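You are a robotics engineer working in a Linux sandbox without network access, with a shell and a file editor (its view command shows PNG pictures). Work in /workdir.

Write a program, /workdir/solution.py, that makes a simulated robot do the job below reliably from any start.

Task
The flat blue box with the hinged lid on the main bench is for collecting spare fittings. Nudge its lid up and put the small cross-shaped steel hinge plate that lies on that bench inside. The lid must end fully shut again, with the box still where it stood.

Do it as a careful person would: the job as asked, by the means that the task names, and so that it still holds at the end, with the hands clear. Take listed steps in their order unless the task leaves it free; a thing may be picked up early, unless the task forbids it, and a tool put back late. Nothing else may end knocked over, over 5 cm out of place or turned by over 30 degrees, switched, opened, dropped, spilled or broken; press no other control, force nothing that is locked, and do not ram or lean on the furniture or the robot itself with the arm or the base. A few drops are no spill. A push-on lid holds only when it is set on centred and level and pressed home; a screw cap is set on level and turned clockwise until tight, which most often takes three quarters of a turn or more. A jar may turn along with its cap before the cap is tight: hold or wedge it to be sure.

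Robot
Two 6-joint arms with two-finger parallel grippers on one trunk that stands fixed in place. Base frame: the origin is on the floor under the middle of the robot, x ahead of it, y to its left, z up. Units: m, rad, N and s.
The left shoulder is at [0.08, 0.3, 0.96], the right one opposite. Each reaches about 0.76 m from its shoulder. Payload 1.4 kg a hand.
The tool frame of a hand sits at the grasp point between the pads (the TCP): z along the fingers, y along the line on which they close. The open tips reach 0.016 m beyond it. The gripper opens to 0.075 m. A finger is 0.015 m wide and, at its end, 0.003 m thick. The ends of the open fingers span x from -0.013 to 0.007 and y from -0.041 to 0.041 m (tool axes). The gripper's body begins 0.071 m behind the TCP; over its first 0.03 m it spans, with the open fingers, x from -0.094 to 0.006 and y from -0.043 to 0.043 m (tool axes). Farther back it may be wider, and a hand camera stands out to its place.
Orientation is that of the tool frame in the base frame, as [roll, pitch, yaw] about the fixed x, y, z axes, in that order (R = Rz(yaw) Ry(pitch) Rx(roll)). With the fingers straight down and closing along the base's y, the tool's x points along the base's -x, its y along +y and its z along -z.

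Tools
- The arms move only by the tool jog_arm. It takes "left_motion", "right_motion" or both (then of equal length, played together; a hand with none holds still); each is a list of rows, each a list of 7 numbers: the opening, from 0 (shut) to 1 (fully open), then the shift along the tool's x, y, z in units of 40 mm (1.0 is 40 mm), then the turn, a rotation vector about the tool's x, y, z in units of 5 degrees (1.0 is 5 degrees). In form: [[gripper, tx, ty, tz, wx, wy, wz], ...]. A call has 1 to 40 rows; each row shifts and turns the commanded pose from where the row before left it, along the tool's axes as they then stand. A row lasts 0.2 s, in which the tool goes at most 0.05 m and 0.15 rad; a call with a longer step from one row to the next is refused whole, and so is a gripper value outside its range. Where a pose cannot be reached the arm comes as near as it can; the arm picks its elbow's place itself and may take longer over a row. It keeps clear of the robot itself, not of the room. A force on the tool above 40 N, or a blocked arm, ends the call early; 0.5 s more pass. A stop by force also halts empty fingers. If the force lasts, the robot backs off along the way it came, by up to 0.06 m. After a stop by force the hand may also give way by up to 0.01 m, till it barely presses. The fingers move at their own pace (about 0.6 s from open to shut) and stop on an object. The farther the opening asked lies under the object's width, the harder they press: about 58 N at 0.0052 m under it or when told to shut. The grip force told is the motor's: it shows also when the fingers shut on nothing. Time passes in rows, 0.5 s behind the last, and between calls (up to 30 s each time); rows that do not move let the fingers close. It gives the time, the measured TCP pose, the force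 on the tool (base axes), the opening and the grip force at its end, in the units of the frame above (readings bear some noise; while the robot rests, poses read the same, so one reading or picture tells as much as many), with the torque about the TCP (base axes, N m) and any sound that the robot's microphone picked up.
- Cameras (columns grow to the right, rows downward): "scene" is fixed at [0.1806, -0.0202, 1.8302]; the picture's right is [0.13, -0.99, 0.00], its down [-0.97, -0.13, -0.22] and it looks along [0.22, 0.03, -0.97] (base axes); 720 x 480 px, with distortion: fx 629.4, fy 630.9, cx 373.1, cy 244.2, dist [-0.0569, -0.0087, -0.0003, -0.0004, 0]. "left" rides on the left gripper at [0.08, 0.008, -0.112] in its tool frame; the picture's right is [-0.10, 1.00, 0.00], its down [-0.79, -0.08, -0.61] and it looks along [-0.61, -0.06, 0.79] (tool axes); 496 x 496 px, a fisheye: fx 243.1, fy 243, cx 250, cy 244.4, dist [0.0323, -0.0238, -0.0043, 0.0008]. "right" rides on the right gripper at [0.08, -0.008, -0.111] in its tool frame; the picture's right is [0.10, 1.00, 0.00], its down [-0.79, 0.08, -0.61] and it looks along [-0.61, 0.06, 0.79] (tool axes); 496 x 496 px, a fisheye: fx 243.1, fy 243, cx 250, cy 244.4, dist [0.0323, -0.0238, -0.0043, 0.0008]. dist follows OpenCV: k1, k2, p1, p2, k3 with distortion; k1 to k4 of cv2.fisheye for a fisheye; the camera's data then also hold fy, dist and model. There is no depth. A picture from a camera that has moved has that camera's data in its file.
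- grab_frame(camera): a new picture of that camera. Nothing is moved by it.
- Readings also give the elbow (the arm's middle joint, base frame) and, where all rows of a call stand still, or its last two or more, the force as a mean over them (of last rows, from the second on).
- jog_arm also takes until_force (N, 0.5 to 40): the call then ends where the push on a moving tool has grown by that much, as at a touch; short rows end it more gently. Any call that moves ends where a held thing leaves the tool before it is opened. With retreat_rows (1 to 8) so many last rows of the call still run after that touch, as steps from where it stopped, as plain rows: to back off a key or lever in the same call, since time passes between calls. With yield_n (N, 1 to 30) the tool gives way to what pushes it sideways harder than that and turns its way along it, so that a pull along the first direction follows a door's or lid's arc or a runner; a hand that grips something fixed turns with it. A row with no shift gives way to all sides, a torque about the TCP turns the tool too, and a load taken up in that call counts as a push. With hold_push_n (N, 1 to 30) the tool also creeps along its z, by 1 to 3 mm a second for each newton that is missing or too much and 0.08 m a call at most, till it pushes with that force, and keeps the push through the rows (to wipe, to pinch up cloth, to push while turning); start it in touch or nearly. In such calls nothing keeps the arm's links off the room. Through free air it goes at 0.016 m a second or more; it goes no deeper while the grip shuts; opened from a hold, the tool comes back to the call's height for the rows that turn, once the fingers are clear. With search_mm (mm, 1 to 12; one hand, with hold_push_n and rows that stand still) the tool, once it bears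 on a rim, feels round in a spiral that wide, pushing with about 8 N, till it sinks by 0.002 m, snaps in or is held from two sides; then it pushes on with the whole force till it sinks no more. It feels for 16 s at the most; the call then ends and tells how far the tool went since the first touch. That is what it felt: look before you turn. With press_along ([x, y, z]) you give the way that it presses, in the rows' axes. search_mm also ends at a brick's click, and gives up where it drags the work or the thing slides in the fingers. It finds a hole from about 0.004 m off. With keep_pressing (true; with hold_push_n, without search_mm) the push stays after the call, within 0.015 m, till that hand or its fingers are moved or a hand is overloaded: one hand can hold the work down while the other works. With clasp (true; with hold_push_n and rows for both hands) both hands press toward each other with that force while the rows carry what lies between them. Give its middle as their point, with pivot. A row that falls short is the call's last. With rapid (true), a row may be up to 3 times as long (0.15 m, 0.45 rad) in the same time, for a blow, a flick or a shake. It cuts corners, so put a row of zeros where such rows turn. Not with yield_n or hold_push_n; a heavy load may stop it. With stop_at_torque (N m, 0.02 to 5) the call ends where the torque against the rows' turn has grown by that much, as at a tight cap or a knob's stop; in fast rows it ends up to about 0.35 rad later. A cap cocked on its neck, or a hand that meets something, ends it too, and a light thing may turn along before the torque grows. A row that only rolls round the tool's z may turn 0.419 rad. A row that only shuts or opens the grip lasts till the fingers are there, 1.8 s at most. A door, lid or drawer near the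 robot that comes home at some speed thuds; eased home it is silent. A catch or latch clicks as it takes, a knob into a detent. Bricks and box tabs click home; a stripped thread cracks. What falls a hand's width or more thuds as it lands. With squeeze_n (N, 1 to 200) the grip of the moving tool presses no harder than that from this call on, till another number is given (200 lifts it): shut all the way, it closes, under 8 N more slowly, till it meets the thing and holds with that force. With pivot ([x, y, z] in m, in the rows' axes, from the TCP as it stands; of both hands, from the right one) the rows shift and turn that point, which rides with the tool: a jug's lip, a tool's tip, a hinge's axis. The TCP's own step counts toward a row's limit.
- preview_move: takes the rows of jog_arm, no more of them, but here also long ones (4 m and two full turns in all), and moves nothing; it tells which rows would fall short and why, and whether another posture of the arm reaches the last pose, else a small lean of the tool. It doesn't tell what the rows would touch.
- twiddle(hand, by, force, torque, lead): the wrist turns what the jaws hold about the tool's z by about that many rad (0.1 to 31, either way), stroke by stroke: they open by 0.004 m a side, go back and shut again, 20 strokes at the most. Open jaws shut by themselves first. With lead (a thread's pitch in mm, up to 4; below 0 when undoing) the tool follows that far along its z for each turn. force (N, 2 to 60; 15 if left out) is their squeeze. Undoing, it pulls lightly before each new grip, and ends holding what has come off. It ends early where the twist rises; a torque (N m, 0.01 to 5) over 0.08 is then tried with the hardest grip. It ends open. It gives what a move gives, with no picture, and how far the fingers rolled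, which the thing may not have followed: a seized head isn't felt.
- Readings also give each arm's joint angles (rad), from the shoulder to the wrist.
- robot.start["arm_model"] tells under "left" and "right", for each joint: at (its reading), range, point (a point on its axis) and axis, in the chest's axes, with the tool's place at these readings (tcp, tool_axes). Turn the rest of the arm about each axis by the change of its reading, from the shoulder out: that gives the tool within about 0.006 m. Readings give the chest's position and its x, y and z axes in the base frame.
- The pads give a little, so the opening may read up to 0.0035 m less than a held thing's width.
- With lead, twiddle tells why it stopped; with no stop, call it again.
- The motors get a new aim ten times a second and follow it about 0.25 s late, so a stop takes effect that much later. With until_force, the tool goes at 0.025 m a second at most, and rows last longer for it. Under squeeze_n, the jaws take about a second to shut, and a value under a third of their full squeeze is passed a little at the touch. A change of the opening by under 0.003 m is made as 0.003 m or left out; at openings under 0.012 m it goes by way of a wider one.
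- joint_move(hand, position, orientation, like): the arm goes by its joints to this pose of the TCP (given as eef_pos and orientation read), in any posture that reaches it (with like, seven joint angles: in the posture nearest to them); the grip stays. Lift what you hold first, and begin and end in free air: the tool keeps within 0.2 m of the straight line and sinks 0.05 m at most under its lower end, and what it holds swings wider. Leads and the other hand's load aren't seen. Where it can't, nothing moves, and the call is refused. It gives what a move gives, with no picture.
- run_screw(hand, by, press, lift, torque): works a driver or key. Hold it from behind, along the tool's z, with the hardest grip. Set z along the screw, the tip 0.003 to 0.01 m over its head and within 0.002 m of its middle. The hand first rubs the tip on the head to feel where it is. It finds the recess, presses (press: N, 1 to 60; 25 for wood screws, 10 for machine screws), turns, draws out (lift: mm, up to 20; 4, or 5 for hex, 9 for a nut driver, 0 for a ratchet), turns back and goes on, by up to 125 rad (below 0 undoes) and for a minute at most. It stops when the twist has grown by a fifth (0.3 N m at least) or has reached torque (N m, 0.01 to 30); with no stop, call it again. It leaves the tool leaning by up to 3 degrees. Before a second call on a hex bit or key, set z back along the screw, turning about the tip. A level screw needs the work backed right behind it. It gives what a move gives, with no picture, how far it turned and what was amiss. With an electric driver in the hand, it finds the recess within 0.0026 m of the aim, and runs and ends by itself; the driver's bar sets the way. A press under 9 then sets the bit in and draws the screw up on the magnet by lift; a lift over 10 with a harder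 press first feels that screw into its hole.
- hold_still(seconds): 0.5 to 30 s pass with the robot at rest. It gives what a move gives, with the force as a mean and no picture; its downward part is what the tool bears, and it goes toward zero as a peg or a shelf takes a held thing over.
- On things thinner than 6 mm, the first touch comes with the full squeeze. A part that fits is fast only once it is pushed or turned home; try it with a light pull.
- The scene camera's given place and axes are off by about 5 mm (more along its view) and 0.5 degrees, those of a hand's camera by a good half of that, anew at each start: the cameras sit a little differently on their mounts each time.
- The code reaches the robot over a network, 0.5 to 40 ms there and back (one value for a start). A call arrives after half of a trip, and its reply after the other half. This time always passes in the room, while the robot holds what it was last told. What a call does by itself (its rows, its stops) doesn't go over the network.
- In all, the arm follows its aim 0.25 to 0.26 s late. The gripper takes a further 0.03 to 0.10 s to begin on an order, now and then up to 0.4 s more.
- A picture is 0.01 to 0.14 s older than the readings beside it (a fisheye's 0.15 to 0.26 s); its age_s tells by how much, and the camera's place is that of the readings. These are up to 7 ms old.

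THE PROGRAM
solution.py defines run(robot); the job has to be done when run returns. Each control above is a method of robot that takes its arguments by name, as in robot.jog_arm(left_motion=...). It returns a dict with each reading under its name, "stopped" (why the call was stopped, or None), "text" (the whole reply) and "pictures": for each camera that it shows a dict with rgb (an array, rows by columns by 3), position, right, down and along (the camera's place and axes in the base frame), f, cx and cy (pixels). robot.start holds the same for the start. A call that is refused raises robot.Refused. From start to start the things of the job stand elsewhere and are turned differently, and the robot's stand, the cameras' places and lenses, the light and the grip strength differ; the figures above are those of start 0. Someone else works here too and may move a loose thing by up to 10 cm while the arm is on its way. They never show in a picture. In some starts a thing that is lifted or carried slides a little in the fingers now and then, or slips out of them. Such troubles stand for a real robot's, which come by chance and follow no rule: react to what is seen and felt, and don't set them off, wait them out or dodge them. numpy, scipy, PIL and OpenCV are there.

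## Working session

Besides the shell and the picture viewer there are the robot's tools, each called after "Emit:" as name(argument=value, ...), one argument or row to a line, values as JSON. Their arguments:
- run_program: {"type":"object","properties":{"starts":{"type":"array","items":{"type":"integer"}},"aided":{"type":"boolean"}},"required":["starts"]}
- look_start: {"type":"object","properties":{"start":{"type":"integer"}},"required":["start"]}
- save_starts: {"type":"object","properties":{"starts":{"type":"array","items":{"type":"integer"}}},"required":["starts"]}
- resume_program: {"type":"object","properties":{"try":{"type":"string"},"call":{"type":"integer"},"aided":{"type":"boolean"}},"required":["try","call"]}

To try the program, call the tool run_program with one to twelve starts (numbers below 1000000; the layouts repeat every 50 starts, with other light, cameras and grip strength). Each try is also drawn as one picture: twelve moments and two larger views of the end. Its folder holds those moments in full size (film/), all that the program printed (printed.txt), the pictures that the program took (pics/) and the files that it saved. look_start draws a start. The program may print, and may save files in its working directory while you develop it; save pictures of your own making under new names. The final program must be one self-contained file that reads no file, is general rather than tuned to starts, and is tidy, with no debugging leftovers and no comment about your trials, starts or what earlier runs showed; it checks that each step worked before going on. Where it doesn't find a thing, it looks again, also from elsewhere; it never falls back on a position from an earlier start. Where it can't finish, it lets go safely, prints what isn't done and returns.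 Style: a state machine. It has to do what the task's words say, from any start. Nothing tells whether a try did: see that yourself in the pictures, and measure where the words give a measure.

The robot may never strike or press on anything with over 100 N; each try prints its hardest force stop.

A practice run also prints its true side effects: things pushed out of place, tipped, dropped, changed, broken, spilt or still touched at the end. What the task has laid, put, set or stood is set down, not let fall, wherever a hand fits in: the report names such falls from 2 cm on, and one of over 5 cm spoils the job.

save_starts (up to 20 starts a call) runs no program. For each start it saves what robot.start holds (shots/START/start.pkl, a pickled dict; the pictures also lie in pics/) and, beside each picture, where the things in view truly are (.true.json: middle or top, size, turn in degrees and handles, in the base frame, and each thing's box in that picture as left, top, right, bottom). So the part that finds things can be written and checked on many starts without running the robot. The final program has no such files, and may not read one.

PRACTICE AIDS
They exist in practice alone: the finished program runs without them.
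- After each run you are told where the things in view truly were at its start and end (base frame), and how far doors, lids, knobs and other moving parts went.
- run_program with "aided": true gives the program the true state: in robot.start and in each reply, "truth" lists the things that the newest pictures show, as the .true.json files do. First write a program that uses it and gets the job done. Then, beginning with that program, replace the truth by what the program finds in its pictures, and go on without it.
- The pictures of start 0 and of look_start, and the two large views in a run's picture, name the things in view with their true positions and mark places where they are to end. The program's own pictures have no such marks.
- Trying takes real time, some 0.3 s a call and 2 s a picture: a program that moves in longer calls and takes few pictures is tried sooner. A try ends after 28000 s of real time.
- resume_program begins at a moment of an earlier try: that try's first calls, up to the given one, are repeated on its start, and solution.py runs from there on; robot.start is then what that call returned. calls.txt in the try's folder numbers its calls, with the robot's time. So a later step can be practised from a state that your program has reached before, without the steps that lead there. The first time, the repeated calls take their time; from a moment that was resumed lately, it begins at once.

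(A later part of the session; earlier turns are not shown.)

```bash
cd /workdir; ls; ls dev; cat dev/mk.sh; cat dev/kin.py; cat dev/harness.py
```

```text
dev
pics
runs
shots
solution.py
start0
an.py
blk.py
c.png
c1.py
c2.py
cmdat.py
crops.py
e1.py
e10.py
e11.py
e12.py
e13.py
e14.py
e15.py
e16.py
e17.py
e18.py
e19.py
e2.py
e20.py
e21.py
e22.py
e23.py
e24.py
e25.py
e26.py
e3.py
e4.py
e5.py
e6.py
e7.py
e8.py
e9.py
fr.py
g1.py
g2.py
g3.py
g4.py
grip.py
harness.py
kin.py
kin0.py
lg.py
lg2.py
lg3.py
m0.png
m1.png
m2.png
m3.png
m4.png
mk.sh
mont.py
p.png
shape.py
shape2.py
srch.py
stat1.py
stiff.py
stiff2.py
summary.py
t1.py
t2.py
tips.py
trk.py
vis0.py
#!/bin/bash
cd /workdir; (sed '/^if __name__/,$d' dev/kin.py; cat dev/trk.py dev/harness.py dev/$1) > solution.py
import numpy as np
from scipy.spatial.transform import Rotation as Rot
def rx(a): c,s=np.cos(a),np.sin(a); return np.array([[1,0,0],[0,c,-s],[0,s,c]])
def ry(a): c,s=np.cos(a),np.sin(a); return np.array([[c,0,s],[0,1,0],[-s,0,c]])
def rz(a): c,s=np.cos(a),np.sin(a); return np.array([[c,-s,0],[s,c,0],[0,0,1]])
R0=np.diag([-1.,1,-1])
LO=np.array([-2.583,-1.536,0.035,-1.536,0.035,-2.059]);HI=np.array([3.019,2.059,3.054,1.536,3.107,2.059])
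L1=0.264;L2=np.hypot(.245,.06);A2=np.arctan2(.06,.245);L3=0.074;WT=np.array([0.044,0,0.1663])
def wrap(a): return (a+np.pi)%(2*np.pi)-np.pi
def fk(hand,q):
    s=1 if hand=='right' else -1
    b=np.array([0.06,-0.3*s,0.96]);Z=rz(s*q[0])
    sh=b+Z@[0.02,0,0];el=sh+Z@ry(q[1])@[0,0,L1]
    j5=el+Z@ry(q[1]+q[2]-np.pi/2)@[.245,0,.06]
    P=Z@ry(q[1]+q[2]+q[3]-np.pi);w=j5+P@[0,0,-L3]
    R=P@rx(-s*(q[4]-np.pi/2))@rz(-s*q[5])@R0
    return w+R@WT,R,(sh,el,j5,w)
def ik(hand,p,R):
    s=1 if hand=='right' else -1
    w=p-R@WT-np.array([0.06,-0.3*s,0.96]);yaw=np.arctan2(w[1],w[0])
    M=rz(-yaw)@R@R0
    a6=np.arcsin(np.clip(-M[1,2],-1,1));ph=np.arctan2(M[0,2],M[2,2]);a7=np.arctan2(M[1,0],M[1,1])
    r=np.hypot(w[0],w[1])-0.02+L3*np.sin(ph);h=w[2]+L3*np.cos(ph)
    D=np.hypot(r,h);c=(D*D-L1*L1-L2*L2)/(2*L1*L2)
    if abs(c)>1: return None,-(D-L1-L2)*5
    e=np.arccos(c);q2=np.arctan2(r,h)-np.arctan2(L2*np.sin(e),L1+L2*c);q4=e+A2
    q=np.array([s*yaw,q2,q4,wrap(ph+np.pi-q2-q4),np.pi/2-s*a6,-s*a7])
    return q,min((q-LO).min(),(HI-q).min(),e)
if __name__=='__main__':
    import pickle
    d=pickle.load(open('shots/1/start.pkl','rb'))
    for h in('left','right'):
        q=np.delete(d[h+'_joint angles'],2);p,R,_=fk(h,q)
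        print(p,d[h+'_eef_pos'],Rot.from_matrix(R).as_euler('xyz'),d[h+'_orientation'],ik(h,p,R),q)
        q=np.array([.3,.5,1.7,.4,1.1,-.8]);p,R,_=fk(h,q);print(ik(h,p,R))
import pickle, time
np.set_printoptions(precision=4,suppress=True,linewidth=200)
class H:
    def __init__(s,robot):
        s.r=robot;s.last=robot.start;s.log=[('start',{},robot.start)]
        s.cmd={h:s.pose(h) for h in('left','right')};s.g={h:min(1,robot.start[h+'_gripper_width']/0.075) for h in('left','right')}
    def pose(s,h): return np.array(s.last[h+'_eef_pos']),Rot.from_euler('xyz',s.last[h+'_orientation']).as_matrix()
    def call(s,name,**k):
        o=getattr(s.r,name)(**k);s.log.append((name,k,o))
        if 'left_eef_pos' in o: s.last=o
        if o.get('stopped'): s.cmd={h:s.pose(h) for h in('left','right')}
        return o
    def save(s): pickle.dump(s.log,open('log.pkl','wb'))
    def rows(s,h,way,g=None,step=0.03,turn=0.12):
        p,R=s.cmd[h];out=[]
        if g is not None: s.g[h]=g
        for p1,R1 in way:
            p1=np.array(p1,float)
            rv=Rot.from_matrix(R.T@R1).as_rotvec()
            n=int(max(1,np.ceil(np.linalg.norm(p1-p)/step),np.ceil(np.linalg.norm(rv)/turn)))
            dp=(p1-p)/n
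            for i in range(n):
                out.append([s.g[h],*(R.T@dp/0.04),*(rv/n/np.radians(5))]);R=R@Rot.from_rotvec(rv/n).as_matrix()
            p=p1
        s.cmd[h]=(p,R)
        return [[float(x) for x in r] for r in out]
    def go(s,h,way,g=None,step=0.03,turn=0.12,tail=0,**k):
        rows=s.rows(h,way,g,step,turn)+[[s.g[h],0,0,0,0,0,0]]*tail
        for i in range(0,len(rows),40):
            o=s.call('jog_arm',**{h+'_motion':rows[i:i+40]},**k)
            if o['stopped']: break
        s.rep(h,o);return o
    def jm(s,h,p,R):
        o=s.call('joint_move',hand=h,position=[float(x) for x in p],orientation=[float(x) for x in Rot.from_matrix(R).as_euler('xyz')])
        s.cmd[h]=(np.array(p,float),R);s.rep(h,o);return o
    def rep(s,h,o):
        p,R=s.pose(h);pc,Rc=s.cmd[h]
        print(len(s.log)-1,h,'t',o['time_s'],'p',p,'err mm',((p-pc)*1e3).round(1),'deg',np.degrees(Rot.from_matrix(R@Rc.T).as_rotvec()).round(1),'F',o[h+'_ft_force'],'w',o[h+'_gripper_width'],'stop',o['stopped'],list(o.get('pictures',{})),s.lid(o))
    def lid(s,o):
        t=o.get('truth')
        if not t: return ''
        if isinstance(t,dict): t=t.get('things',t)
        try: return [(x.get('now'),) if x['name']=='lunch box lid' else (x['centre'],x['yaw'],x['tilt']) for x in t if x['name'].startswith('lunch') and 'centre' in x]
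        except Exception as e: return str(t)[:300]
    def thing(s,name,o=None):
        t=(o or s.r.start)['truth']
        return [x for x in t if x['name']==name and 'centre' in x][0]
def frame(z,x):
    z=np.array(z,float);z/=np.linalg.norm(z);x=np.array(x,float);x=x-z*(x@z);x/=np.linalg.norm(x)
    return np.c_[x,np.cross(z,x),z]
UP=np.array([0,0,1.]);TIP=np.array([0,0,.016])
class S(H):
    def __init__(s,robot):
        H.__init__(s,robot);s.err={h:np.zeros(6) for h in('left','right')};s.c,s.Rb=boxpose(robot.start['truth']);s.k=0;s.quiet=True
        s.mount={h:mount_shift(robot.start['pictures'][h],robot.start,h) if robot.start['time_s']==0 else None for h in('left','right')}
    def rep(s,h,o):
        if not s.quiet: H.rep(s,h,o)
        elif o['stopped']: print('stop',len(s.log)-1,o['stopped'][:90])
    def W(s,u,v,w): return s.c+s.Rb@[u,v,w]
    def look(s,h,ang=0.,free=False):
        o=s.call('grab_frame',camera=h);v=handview(o['pictures'][h],s.last,h,s.c,s.Rb,ang,s.mount[h])
        sg=SG_HAND.copy();sg[6]=.3 if free else 1e-4
        x=v.fit(np.r_[s.err[h],ang],sg);s.err[h]=x[:6];s.k+=1;cv2.imwrite(f'fit{s.k:02d}_{h}.png',draw(v,x))
        s.quiet or print('look',h,(x[:3]*1e3).round(1),np.degrees(x[3:]).round(1),round(v.good,2),'tip',s.tipbox(h))
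    def true(s,h):
        p,R=s.pose(h);return p+s.err[h][:3],rotv(s.err[h][3:])@R
    def tipbox(s,h):
        p,R=s.true(h);return (s.Rb.T@(p+R@TIP-s.c)*1e3).round(1)
    def read_for(s,h,tip,R): return tip-R@TIP-s.err[h][:3],rotv(-s.err[h][3:])@R
    def servo(s,h,tip,R,tol=.0015,n=6,**k):
        p,Rr=s.read_for(h,tip,R);s.go(h,[(p,Rr)],**k)
        for i in range(n):
            pm,Rm=s.pose(h);pc,Rc=s.cmd[h]
            if np.linalg.norm(p-pm)<tol: break
            s.go(h,[(pc+(p-pm),Rr@Rm.T@Rc)])
    def shift(s,h,d,**k):
        p,R=s.cmd[h];return s.go(h,[(p+d,R)],**k)
    def state(s,tag=''):
        o=s.last;t=[x for x in o['truth'] if x['name'].startswith('lunch') and 'centre' in x]
        a=[x['now'] for x in t if 'now' in x];b=[((s.Rb.T@(x['centre']-s.c)*1e3).round(0).tolist(),x['yaw'],x['tilt']) for x in t if 'yaw' in x]
        snd=[l for l in o['text'].split('\n') if 'sound' in l or 'heard' in l or 'click' in l]
        print(tag,len(s.log)-1,'lid',a,b,*[f"{h[0]} {s.tipbox(h)} lag{(s.Rb.T@(s.cmd[h][0]-s.pose(h)[0])*1e3).round(0)} w{o[h+'_gripper_width']} g{o[h+'_grasp_force']} F{(s.Rb.T@o[h+'_ft_force']).round(0)}" for h in('left','right')],snd or '')
def aim(nrm,psi,tau,cam):
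    """fingers toward a wall with outward normal nrm, swung by psi, tilted down by tau, closing upright, camera on side cam"""
    z=rotv([0,0,np.radians(psi)])@(-nrm)*np.cos(np.radians(tau))-UP*np.sin(np.radians(tau))
    return frame(z,cam*np.cross(UP,z))
KJ=np.array([78,74,76,13,12,11.])
def jacobian(h,q):
    p,R,_=fk(h,q);o=[]
    for e in np.eye(6):
        p1,R1,_=fk(h,q+1e-6*e);o.append(np.r_[p1-p,Rot.from_matrix(R1@R.T).as_rotvec()]/1e-6)
    return np.array(o).T
def wallframe(nrm,psi,tau,cam,lead=0.):
    """closing line lies in the wall (leaning out at the top by lead)"""
    z=rotv([0,0,np.radians(psi)])@(-nrm)*np.cos(np.radians(tau))-UP*np.sin(np.radians(tau))
    m=nrm*np.cos(np.radians(lead))-UP*np.sin(np.radians(lead));y=unit(np.cross(m,z));x=np.cross(y,z)
    if x@np.cross(UP,z)*cam<0: x=-x
    return frame(z,x)
def hull(width):
    h=width/2;P=[corners([-.094,.006],[-.045,.045],[-.085,-.055]),corners([.06,.1],[-.022,.022],[-.135,-.095])]
    t=np.linspace(0,2*np.pi,12,endpoint=False);P.append(np.c_[-.044+.03*np.cos(t),.03*np.sin(t),np.full(12,-.2)])
    for s in(1,-1): P+=[corners([-.006,.006],[s*h,s*(h+.003)],[.016]),corners([-.065,.006],[s*h,s*(h+.027)],[-.05])]
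    return np.vstack(P)
class F(S):
    def __init__(s,robot):
        S.__init__(s,robot);s.goal={};s.bias={h:np.zeros(6) for h in('left','right')};s.wr={h:np.zeros(6) for h in('left','right')}
    def q(s,h): return np.delete(s.last[h+'_joint angles'],2)
    def qdes(s,h):
        tip,R=s.goal[h];q,m=ik(h,*s.read_for(h,tip,R));assert q is not None,(h,m)
        return q
    def qcmd(s,h):
        q=s.qdes(h);R=s.goal[h][1];w=s.wr[h].copy();w[3:]+=np.cross(R@TIP,w[:3])
        return q+s.bias[h]+jacobian(h,q).T@w/KJ*np.array([1.15,1.15,1.15,1.06,1.06,1.06])
    def send(s,hands=('left','right'),n=1,g={},tail=0,step=.03,**k):
        C={h:fk(h,s.qcmd(h))[:2] for h in hands}
        for h in hands:
            n=max(n,int(np.ceil(np.linalg.norm(C[h][0]-s.cmd[h][0])/step)),int(np.ceil(Rot.from_matrix(C[h][1]@s.cmd[h][1].T).magnitude()/.12)))
        M={}
        for h in hands:
            (p0,R0),(p1,R1)=s.cmd[h],C[h];rv=Rot.from_matrix(R0.T@R1).as_rotvec();g0=s.g[h];g1=g.get(h,g0);rows=[]
            for i in range(1,n+1): rows+=s.rows(h,[(p0+(p1-p0)*i/n,R0@rotv(rv*i/n))],g0+(g1-g0)*i/n,1,1)
            M[h+'_motion']=rows+[[float(g1),0,0,0,0,0,0]]*tail
        o=s.call('jog_arm',**M,**k)
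        if o['stopped'] or 'short' in o['text']: print('!!',o['stopped'],[l[:200] for l in o['text'].split('\n') if 'short' in l])
        return o
    def settle(s,hands,tol=.0012,n=5,**k):
        s.send(hands,**k)
        for i in range(n):
            todo=[]
            for h in hands:
                e=s.qdes(h)-s.q(h);d=jacobian(h,s.q(h))@e
                if np.linalg.norm(d[:3])>tol or np.linalg.norm(d[3:])>.012: s.bias[h]=np.clip(s.bias[h]+e,-.06,.06);todo.append(h)
            if not todo: break
            s.send(todo)
    def force(s,h):
        q=s.q(h);qc=ik(h,*s.cmd[h])[0];w=np.linalg.solve(jacobian(h,q).T,KJ*(qc-q));return w
    def st(s,tag='',hands=('left','right')):
        o=s.last;t=[x for x in o['truth'] if x['name'].startswith('lunch') and 'centre' in x]
        a=[x['now'] for x in t if 'now' in x];b=[((s.Rb.T@(x['centre']-s.c)*1e3).round(0).tolist(),x['yaw'],x['tilt']) for x in t if 'yaw' in x]
        snd=[l for l in o['text'].split('\n') if 'sound' in l or 'heard' in l or 'click' in l]
        print(tag,len(s.log)-1,'lid',a,*b,*[f"| {h[0]} {s.tipbox(h)} rot{np.degrees(s.Rb.T@Rot.from_matrix(s.true(h)[1]@s.goal[h][1].T).as_rotvec()).round(1)} w{o[h+'_gripper_width']*1e3:.0f} g{o[h+'_grasp_force']} F{(s.Rb.T@o[h+'_ft_force']).round(0)}" for h in hands],snd or '')
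def twotip(lo,up,n,gam):
    """pose with the wall-side corners of the two tips at lo and up, flat face to the wall, leaning out by gam"""
    y=unit(up-lo);m=unit(n-y*(n@y));d=np.cross(m,y);d=d*-np.sign(d[2])
    z=d*np.cos(np.radians(gam))-m*np.sin(np.radians(gam));R=frame(z,-m)
    return (lo+up)/2-R[:,0]*.005,R,np.linalg.norm(up-lo)-.003
def steep(n,t,gam,beta):
    g,b=np.radians([gam,beta]);z=-n*np.sin(g)+np.cos(g)*(t*np.sin(b)-UP*np.cos(b));return frame(z,-n)
def travel(s,h,tip,R,g=None):
    q0=ik(h,*s.cmd[h])[0];q1,m=ik(h,*s.read_for(h,tip,R));assert m>0,m
    n=int(np.ceil(abs(q1-q0).max()/.1))+1;way=[fk(h,q0+(q1-q0)*i/n)[:2] for i in range(1,n+1)]
    s.quiet or print('travel',h,'low',round(min((hull(.075)@R.T+p)[:,2].min() for p,R in way)-BENCH,3))
    s.go(h,way,g=g,step=.045,turn=.14);s.goal[h]=(tip,R)
F.travel=travel
SLOPE=np.array([-.0225,0,-.001])
def sloped(pt,m,t,beta):
    """sloped face on pt, pressing along m; fingers swung by beta toward t"""
    d=np.cross(m,t);d=d*-np.sign(d[2]);d=d*np.cos(np.radians(beta))+t*np.sin(np.radians(beta))
    R=frame(m+d,d-m);return pt+R@(TIP-SLOPE),R
def lidnow(s):
    t=s.last['truth'];L=[x for x in t if x['name']=='lunch box lid'][0];B=[x for x in t if x['name']=='lunch box' and 'centre' in x][0]
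    return L['now'],B['tilt']
def st2(s,tag,h):
    o=s.last;t=o['truth'];L=[x for x in t if x['name']=='lunch box lid'][0];B=[x for x in t if x['name']=='lunch box' and 'centre' in x][0]
    f=lambda v:' '.join('%.0f'%x for x in v)
    snd=[l for l in o['text'].split('\n') if 'sound' in l or 'heard' in l or 'click' in l]
    print(tag,len(s.log)-1,'lid',L['now'],'tilt',B['tilt'],'tab',f(s.Rb.T@(L['handles'][0]-s.c)*1e3),'tip',f(s.tipbox(h)),'w%.0f'%(o[h+'_gripper_width']*1e3),'F',f(s.Rb.T@o[h+'_ft_force']),'T',f(s.Rb.T@o[h+'_wrist_torque']*10),snd or '')
F.lidnow=lidnow;F.st2=st2
def peek(s,h,tag=''):
    o=s.call('grab_frame',camera=h);ang=np.radians(s.lidnow()[0]);c,Rb=boxpose(s.last['truth']);v=handview(o['pictures'][h],s.last,h,c,Rb,ang,s.mount[h])
    sg=SG_HAND.copy();sg[:3]=.02;x=v.fit(np.r_[s.err[h],ang],sg);s.k+=1;cv2.imwrite(f'fit{s.k:02d}_{h}.png',draw(v,x))
    p,R=s.pose(h);p=p+x[:3];R=rotv(x[3:6])@R;w=s.last[h+'_gripper_width']/2+.0015
    T=[Rb.T@(p+R@[.005,k*w,.016]-c)*1e3 for k in(1,-1)];z=Rb.T@R[:,2]
    print('  peek',tag,*[t.round(1) for t in T],'lean %.0f'%np.degrees(np.arcsin(-z[1])),'err',(Rb.T@x[:3]*1e3).round(0),np.degrees(Rb.T@x[3:6]).round(1),round(v.good,2))
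F.peek=peek
```

```bash
cd /workdir; cat dev/trk.py; echo ------; cat dev/e26.py; echo -----; cat dev/e12.py
```

```text
import numpy as np,cv2
from scipy.spatial.transform import Rotation as Rot
from scipy.ndimage import map_coordinates,gaussian_filter1d
BENCH=0.88
def unit(v): v=np.asarray(v,float);return v/(np.linalg.norm(v,axis=-1,keepdims=True)+1e-12)
def rotv(v): return Rot.from_rotvec(v).as_matrix()
class Cam:
    def __init__(s,pic):
        s.rgb=pic['rgb'];s.p=np.array(pic['position'],float)
        U,_,V=np.linalg.svd(np.c_[pic['right'],pic['down'],pic['along']]);s.R=U@V
        s.K=np.array([[pic['f'],0,pic['cx']],[0,pic.get('fy',pic['f']),pic['cy']],[0,0,1.]]);s.D=np.array(pic['dist'],float);s.fish=pic['model']=='fisheye';s.f=pic['f']
    def rays(s,uv):
        uv=np.asarray(uv,float).reshape(-1,2)
        if s.fish:
            x=(uv-s.K[:2,2])/s.K.diagonal()[:2];rd=np.linalg.norm(x,axis=1)+1e-12;th=rd.copy();k=s.D
            for _ in range(12):
                t=th*th;th=rd/(1+t*(k[0]+t*(k[1]+t*(k[2]+t*k[3]))))
            return np.c_[x*(np.sin(th)/rd)[:,None],np.cos(th)]
        x=cv2.undistortPoints(uv[:,None],s.K,s.D)[:,0];return unit(np.c_[x,np.ones(len(x))])
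    def pix(s,X):
        X=np.asarray(X,float).reshape(-1,3)
        if s.fish:
            r=np.linalg.norm(X[:,:2],axis=1)+1e-12;th=np.minimum(np.arctan2(r,X[:,2]),1.45);t=th*th;k=s.D
            x=X[:,:2]*(th*(1+t*(k[0]+t*(k[1]+t*(k[2]+t*k[3]))))/r)[:,None]
        else:
            x=X[:,:2]/X[:,2:];t=(x*x).sum(1);x=x*(1+t*(s.D[0]+t*(s.D[1]+t*s.D[4])))[:,None]
        return x*s.K.diagonal()[:2]+s.K[:2,2]
def sample(img,P): return map_coordinates(img,[P[...,1],P[...,0]],order=1,mode='nearest')
def rim(X):
    m=unit(X.mean(0));a=unit(np.cross(m,[.3,.9,.1]));b=np.cross(m,a)
    g=np.c_[X@a,X@b]/np.maximum(X@m,1e-3)[:,None]
    return X[cv2.convexHull((g*1000).astype(np.float32),returnPoints=False)[:,0]],m
def cone(X,rays):
    V,m=rim(X);N=unit(np.cross(V,np.roll(V,-1,0)));N*=-np.sign(N@m)[:,None]
    return (rays@N.T).max(1)
def rimpix(cam,X):
    V,_=rim(X);return cam.pix(np.linspace(V,np.roll(V,-1,0),6,endpoint=False,axis=1))
def corners(*spans): return np.array(np.meshgrid(*spans)).reshape(3,-1).T
def gripper_solids(width):
    h=width/2;out=[corners([-.094,.006],[-.043,.043],[-.085,-.064]),corners([-.075,-.014],[-.03,.03],[-.2,-.085])]
    for s in(1,-1):
        out.append(np.vstack([corners([-.008,.006],[s*h,s*(h+.003)],[.016]),corners([-.065,.006],[s*h,s*(h+.024)],[-.045,-.066])]))
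    return out
def gripper_mask(cam,Rm,pm,width):
    m=np.zeros(cam.rgb.shape[:2],np.uint8)
    for S in gripper_solids(width): cv2.fillPoly(m,[rimpix(cam,(S-pm)@Rm).round().astype(np.int32)],1)
    return cv2.dilate(m,cv2.getStructuringElement(cv2.MORPH_ELLIPSE,(13,13)))
def blueness(rgb):
    f=cv2.GaussianBlur(rgb.astype(np.float32),(0,0),0.8)
    return np.log((f[...,2]+6)/(f[...,0]+6))
def outline(cam,near,hidden):
    f=cam.rgb.astype(np.float32);c=blueness(cam.rgb);lum=f.mean(2);lit=lum>22
    inside=c[lit&(near>0)&(hidden==0)]
    if len(inside)<200: return np.zeros((0,2)),np.zeros_like(near)
    top=np.percentile(inside,85);rest=c[(lum>60)&(near==0)&(c<top-.15)];neutral=np.percentile(rest,90)
    own=np.median(inside[inside>neutral+.1]) if (inside>neutral+.1).sum()>100 else neutral+.3
    level=max(neutral+.4*(own-neutral),own-.35)
    weak=cv2.morphologyEx(((c>level)&lit).astype(np.uint8),cv2.MORPH_OPEN,np.ones((3,3)))
    n,lab,st,_=cv2.connectedComponentsWithStats(weak)
    votes=np.bincount(lab[(c>own-.05)&(near>0)],minlength=n);votes[0]=0
    d=cv2.GaussianBlur(f[...,2]-f[...,0],(0,0),0.6);out=[np.zeros((0,2))];blue=np.zeros_like(weak)
    for i in np.nonzero(votes>max(60,.04*votes.max()))[0]:
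        blue|=(lab==i)
        ct=max(cv2.findContours((lab==i).astype(np.uint8),cv2.RETR_EXTERNAL,cv2.CHAIN_APPROX_NONE)[0],key=len)[:,0].astype(float)
        sm=gaussian_filter1d(ct,2.5,axis=0,mode='wrap');tg=unit(np.roll(sm,-1,0)-np.roll(sm,1,0));nr=np.c_[-tg[:,1],tg[:,0]]
        s=np.arange(-4,4.01,.25);P=sm[:,None]+nr[:,None]*s[None,:,None];pr=sample(d,P)
        g=np.clip(pr[:,:-1]-pr[:,1:],0,None)**2;pts=sm+nr*((g*(s[:-1]+.125)).sum(1)/(g.sum(1)+1e-9))[:,None]
        ok=(pr[:,0]-pr[:,-1]>15)&(sample(lum,P[:,-1])>25)&(pts.min(1)>4)&(pts[:,0]<f.shape[1]-5)&(pts[:,1]<f.shape[0]-5)&(sample(hidden,pts)==0)
        if cam.fish: ok&=np.linalg.norm(pts-cam.K[:2,2],axis=1)<250
        out.append(pts[ok])
    return np.vstack(out)[::2],blue
PAR=np.array([0.0237, 0.008, 0.0068, 0.0059, 0.0005, 0.0673, 0.0022, 0.0731, 0.0028, 0.0101, 0.0381, 0.0231, 0.0345, 0.0722, 0.05, 0.039, 0.0785, 0.0028, 0.0431, -0.0004, -0.0005, 0.0006])
def ring(par,w,d,n=9):
    ph=np.radians(np.linspace(0,90,n));rr=max(par[0]-d*par[11],0.003)
    q=np.c_[.105+par[19]-d-rr+rr*np.cos(ph),.069+par[20]-d-rr+rr*np.sin(ph),np.full(n,w)]
    return np.vstack([q,q[::-1]*[-1,1,1],q*[-1,-1,1],q[::-1]*[1,-1,1]])
def bar(u0,u1,v,w,r):
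    t=np.linspace(0,2*np.pi,10,endpoint=False)
    return np.vstack([np.c_[np.full(10,u),v+r*np.cos(t),w+r*np.sin(t)] for u in(u0,u1)])
HINGE=np.array([0,-.071,.044])
class Shape:
    def __init__(s,par):
        s.base=[np.vstack([ring(par,*r) for r in[(0,par[1]),(.003,par[2]),(.008,par[3]),(par[18]-.0005,par[21])]]),bar(par[15],par[16],-.071,.044,par[17]),bar(-par[16],-par[15],-.071,.044,par[17])]
        s.lid=[np.vstack([ring(par,*r) for r in[(par[18]+.0005,par[4]),(par[5],par[6]),(par[7]-.004,par[8]),(par[7]-.0015,par[9]),(par[7],par[10])]]),bar(-par[12],par[12],par[13],par[14],.003)]
        r=ring(par,par[18],0.0005,5);s.seam=np.vstack([np.linspace(a,b,int(np.linalg.norm(a-b)/.008)+1,endpoint=False) for a,b in zip(r,np.roll(r,-1,0))])
        s.tan=unit(np.roll(s.seam,-1,0)-np.roll(s.seam,1,0));s.nrm=np.cross(s.tan,[0,0,1])
        s.free=~((s.seam[:,1]>.06)&(abs(s.seam[:,0])<.04))&~((s.seam[:,1]<-.06)&(abs(abs(s.seam[:,0])-.06)<.025))
    def parts(s,ang):
        R=rotv([ang,0,0]);return s.base+[(P-HINGE)@R.T+HINGE for P in s.lid]
SHAPE=Shape(PAR)
def jac(f,x,h=1e-4):
    f0=f(x);return f0,np.array([(f(x+h*e)-f0)/h for e in np.eye(len(x))]).T
class View:
    """x = shift (3), turn (3) of the camera about `about`, lid angle"""
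    def __init__(s,cam,about,c,Rb,hidden=None,ang=0.):
        s.cam,s.about,s.c,s.Rb=cam,about,c,Rb;s.hidden=np.zeros(cam.rgb.shape[:2],np.uint8) if hidden is None else hidden
        near=np.zeros_like(s.hidden);R,t=s.pose(np.zeros(7))
        for P in SHAPE.parts(ang): cv2.fillPoly(near,[rimpix(cam,P@R.T+t).round().astype(np.int32)],1)
        s.pts,s.blue=outline(cam,cv2.dilate(near,np.ones((21,21))),s.hidden);s.rays=cam.rays(s.pts) if len(s.pts) else np.zeros((0,3))
        s.si=np.zeros(0,int);s.sr=np.zeros((0,3))
    def pose(s,x):
        D=rotv(x[3:6]);Rc=D@s.cam.R;pc=s.about+x[:3]+D@(s.cam.p-s.about)
        return Rc.T@s.Rb,Rc.T@(s.c-pc)
    def res(s,x,sh=None):
        sh=sh or SHAPE;R,t=s.pose(x)
        a=np.min([cone(P@R.T+t,s.rays) for P in sh.parts(x[6])],0)
        b=(unit(np.cross(sh.seam[s.si]@R.T+t,sh.tan[s.si]@R.T))*s.sr).sum(1)
        return np.r_[a,b]*s.cam.f
    def find_seam(s,x,reach):
        R,t=s.pose(x);X=SHAPE.seam@R.T+t;P=s.cam.pix(X);n=s.cam.pix(X+R[:,2]*.001)-P;px=np.linalg.norm(n,axis=1);n=unit(n)
        tg=np.c_[-n[:,1],n[:,0]];k=np.arange(-reach,reach+.01,.25);lum=s.cam.rgb.astype(np.float32).mean(2)
        tg=unit(s.cam.pix(X+SHAPE.tan@R.T*.001)-P)
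        def prof(o): return np.mean([sample(lum,P[:,None]+n[:,None]*(k+o)[None,:,None]+tg[:,None]*q) for q in(-2,-1,0,1,2)],0)
        m=prof(0);v=(np.minimum(prof(-2.5),prof(2.5))-m)/(m+20);j=v.argmax(1);Q=P+n*k[j][:,None]
        ok=SHAPE.free&((unit(-X)*(SHAPE.nrm@R.T)).sum(1)>.3)&(v.max(1)>.08)&(sample(s.hidden,Q)==0)&(sample(s.blue,Q+4*n)>0)&(sample(s.blue,Q-4*n)>0)&(j>0)&(j<len(k)-1)
        s.si=np.nonzero(ok)[0];s.sp=Q[ok];s.sr=s.cam.rays(Q[ok]) if ok.any() else np.zeros((0,3))
    def solve(s,x,x0,sg,scales):
        for sc in scales:
            r,J=jac(s.res,x);w=1/(1+(r/sc)**2)**2/max(sc,1.5)**2
            A=J.T@(w[:,None]*J)+np.diag(1/sg**2);x=x-np.linalg.solve(A,J.T@(w*r)+(x-x0)/sg**2)
        s.cov=np.linalg.inv(A);return x
    def fit(s,x0,sg,seam=True):
        x=s.solve(x0.copy(),x0,sg,[30,20,14,10,7,5,4,3,2.5,2])
        if seam and s.cam.fish:
            s.find_seam(x,6);x=s.solve(x,x0,sg,[4,3,2]);s.find_seam(x,3)
        x=s.solve(x,x0,sg,[2,1.5,1.5]);r=s.res(x);s.good=np.mean(abs(r)<1.5) if len(r) else 0
        return x
def draw(v,x,Z=2,sh=None):
    im=cv2.resize(v.cam.rgb[...,::-1].copy(),None,fx=Z,fy=Z,interpolation=cv2.INTER_CUBIC);R,t=v.pose(x)
    for P in (sh or SHAPE).parts(x[6]):
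        cv2.polylines(im,[((rimpix(v.cam,P@R.T+t)+.5)*Z*16-8).astype(np.int32)],True,(0,0,255),1,cv2.LINE_AA,4)
    for p in v.pts: cv2.circle(im,tuple(((p+.5)*Z).astype(int)),1,(0,255,0),-1)
    if len(v.si):
        for p in v.sp: cv2.circle(im,tuple(((p+.5)*Z).astype(int)),2,(0,255,255),-1)
    cv2.drawContours(im,[c*Z for c in cv2.findContours(v.hidden,cv2.RETR_LIST,cv2.CHAIN_APPROX_NONE)[0]],-1,(255,0,255),1)
    return im
def boxpose(things):
    B=[x for x in things if x['name']=='lunch box' and 'centre' in x][0];L=[x for x in things if x['name']=='lunch box lid'][0]
    ax=np.array(L['axis']);yaw=np.arctan2(ax[1],ax[0]);d=np.array(L['handles'][0])-L['pivot']
    if abs(L['now'])<20: yaw=np.arctan2(d[1],d[0])-np.pi/2
    return np.r_[B['centre'][:2],BENCH],rotv([0,0,yaw])
def handview(pic,r,hand,c,Rb,ang=0.,mount=np.zeros(3)):
    cam=Cam(pic);p=np.array(r[hand+'_eef_pos']);R=Rot.from_euler('xyz',r[hand+'_orientation']).as_matrix()
    cam.p=cam.p+R@mount
    return View(cam,p,c,Rb,gripper_mask(cam,R.T@cam.R,R.T@(cam.p-p),r[hand+'_gripper_width']),ang)
SG_HAND=np.array([.012]*3+[.07]*3+[1e-4]);SG_SCENE=np.array([.006,.006,.008]+[.01]*3+[1e-4])
TIP_SEEN=np.array([0.0035,0.0015,0.0178])
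def find_tip(cam,Rm,pm,width,side):
    X=TIP_SEEN*[1,side,1]+[0,side*width/2,0]
    P=cam.pix((np.array([X,X+[-.001,side*.003,-.012]])-pm)@Rm);a=unit(P[0]-P[1]);b=np.array([-a[1],a[0]])
    i,j=np.meshgrid(np.arange(-26,14,.25),np.arange(-20,20,.25),indexing='ij')
    lum=sample(cv2.GaussianBlur(cam.rgb.astype(np.float32)[...,0],(0,0),.6),P[0]+i[...,None]*a+j[...,None]*b)
    dark=np.percentile(lum[:40,50:110],30);ground=np.percentile(lum[80:],30)
    if ground<1.35*dark+10: return None
    n,lab=cv2.connectedComponents((lum<(dark+ground)/2).astype(np.uint8))
    k=np.bincount(lab[:20,50:110].ravel(),minlength=n+1)[1:].argmax()+1;m=lab==k;wid=m.sum(1)*.25
    rows=np.nonzero(wid>=2.)[0]
    if not len(rows) or rows[-1]>len(wid)-6 or rows[-1]<40: return None
    e=rows[-1]
    if wid[e-16:e].max()>14: return None
    return P[0]+i[e,0]*a+j[e-12:e+1][m[e-12:e+1]].mean()*b
def mount_shift(pic,r,hand,full=False):
    cam=Cam(pic);p=np.array(r[hand+'_eef_pos']);R=Rot.from_euler('xyz',r[hand+'_orientation']).as_matrix();Rm,pm=R.T@cam.R,R.T@(cam.p-p);w=r[hand+'_gripper_width']
    T=[find_tip(cam,Rm,pm,w,s) for s in(1,-1)]
    if any(t is None for t in T): return None
    X=np.array([TIP_SEEN*[1,s,1]+[0,s*w/2,0] for s in(1,-1)])
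    f=lambda d:np.r_[(cam.pix((X-pm-d)@Rm)-T).ravel()/.6,d/.003]
    d=np.zeros(3)
    for _ in range(3): r0,J=jac(f,d);d=d-np.linalg.lstsq(J,r0,rcond=None)[0]
    return (d,f(d)[:4]*.6,T) if full else d
------
def run(robot):
    h=F(robot);n=h.Rb[:,1];u=h.Rb[:,0];L,Rt='left','right'
    for a in(L,Rt):
        if h.mount[a] is None: h.mount[a]=np.zeros(3)
    def tab(): return [x for x in h.last['truth'] if x['name']=='lunch box lid'][0]['handles'][0][2]*1e3-930
    def slide(tag,d,k,span):
        for sg in(1,-1):
            t0=h.tipbox(L);out=[]
            for i in range(k):
                h.shift(L,h.Rb@d*sg*.007,tail=2);Fb=h.Rb.T@h.last['left_ft_force'];x=(h.tipbox(L)-t0)@d
                out.append('%.0f:%.1f'%(x,Fb@d))
                if abs(x)>span or h.last['stopped']: break
            print(tag,sg,' '.join(out),'N %.0f tab %.0f'%(Fb[1],tab()))
    try:
        for a in(L,Rt): h.shift(a,UP*.11)
        m=unit(n-1.0*UP);E=h.W(-.04,-.0625,.0715);B,RB=sloped(E,m,u,25);R=aim(n,35,24,-1);A=h.W(-.05,.069,.036)
        for a,t,Rr in((Rt,B-m*.02,RB),(L,A+n*.02,R)):
            h.travel(a,t+UP*.08,Rr,0);h.goal[a]=(t+UP*.03,Rr);h.send([a]);h.look(a);h.goal[a]=(t,Rr);h.settle([a],tol=.002)
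        slide('free z',-UP,3,11);slide('free u',np.array([1.,0,0]),4,11)
        h.goal={L:(A+n*.004,R),Rt:(B-m*.004,RB)};h.settle([L,Rt],tol=.002);h.goal={L:(A,R),Rt:(B,RB)}
        for N in(5,12,22):
            h.wr[L]=np.r_[-n*N+UP*.15*N,0,0,0];b=(n-.8*UP)*N;h.wr[Rt]=np.r_[b,np.cross(E-B,b)];h.send(n=2)
        h.st2('load',L);h.st2('brace',Rt)
        slide('wall z',-UP,8,9);slide('wall u',np.array([1.,0,0]),8,9);h.call('grab_frame',camera=L);h.call('grab_frame',camera=Rt)
        h.wr={a:np.zeros(6) for a in(L,Rt)};h.send(n=4)
    finally: h.save()
-----
def run(robot):
    h=F(robot);n=h.Rb[:,1];u=h.Rb[:,0];L,Rt='left','right'
    try:
        for a in(L,Rt): h.shift(a,UP*.11)
        lo=h.W(-.028,.0647,.020)
        def pose(w): return twotip(lo,h.W(0.008,.070,w),n,26)
        A,RA,d=pose(.037);m=unit(n-.6*UP);E=h.W(-.02,-.0645,.0695);B,RB=sloped(E,m,u,25)
        for a,t,R,g in((Rt,B-m*.02,RB,0),(L,A+n*.02,RA,d/.075)):
            h.travel(a,t+UP*.10,R,g);h.goal[a]=(t+UP*.04,R);h.send([a]);h.look(a);h.goal[a]=(t,R);h.settle([a]);h.look(a)
        h.goal={L:(A+n*.004,RA),Rt:(B-m*.004,RB)};h.settle([L,Rt]);h.look(L);h.look(Rt);h.settle([L,Rt]);h.st('near')
        h.goal={L:(A,RA),Rt:(B,RB)}
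        for N in(4,10,18,28):
            f=-n*N;h.wr[L]=np.r_[f,np.cross(lo-A,f)];b=(n-.6*UP)*N;h.wr[Rt]=np.r_[b,np.cross(E-B,b)];h.send(n=2);h.st('press')
        h.call('grab_frame',camera=L);h.call('grab_frame',camera=Rt)
        for w in(.040,.043,.046,.049,.052,.055,.058,.061):
            A,RA,d=pose(w);h.goal[L]=(A,RA);h.wr[L]=np.r_[f,np.cross(lo-A,f)];h.send([L],g={L:d/.075});h.st('open',[L]);h.call('grab_frame',camera=L)
        h.call('grab_frame',camera='scene');h.st('end')
    finally: h.save()
```

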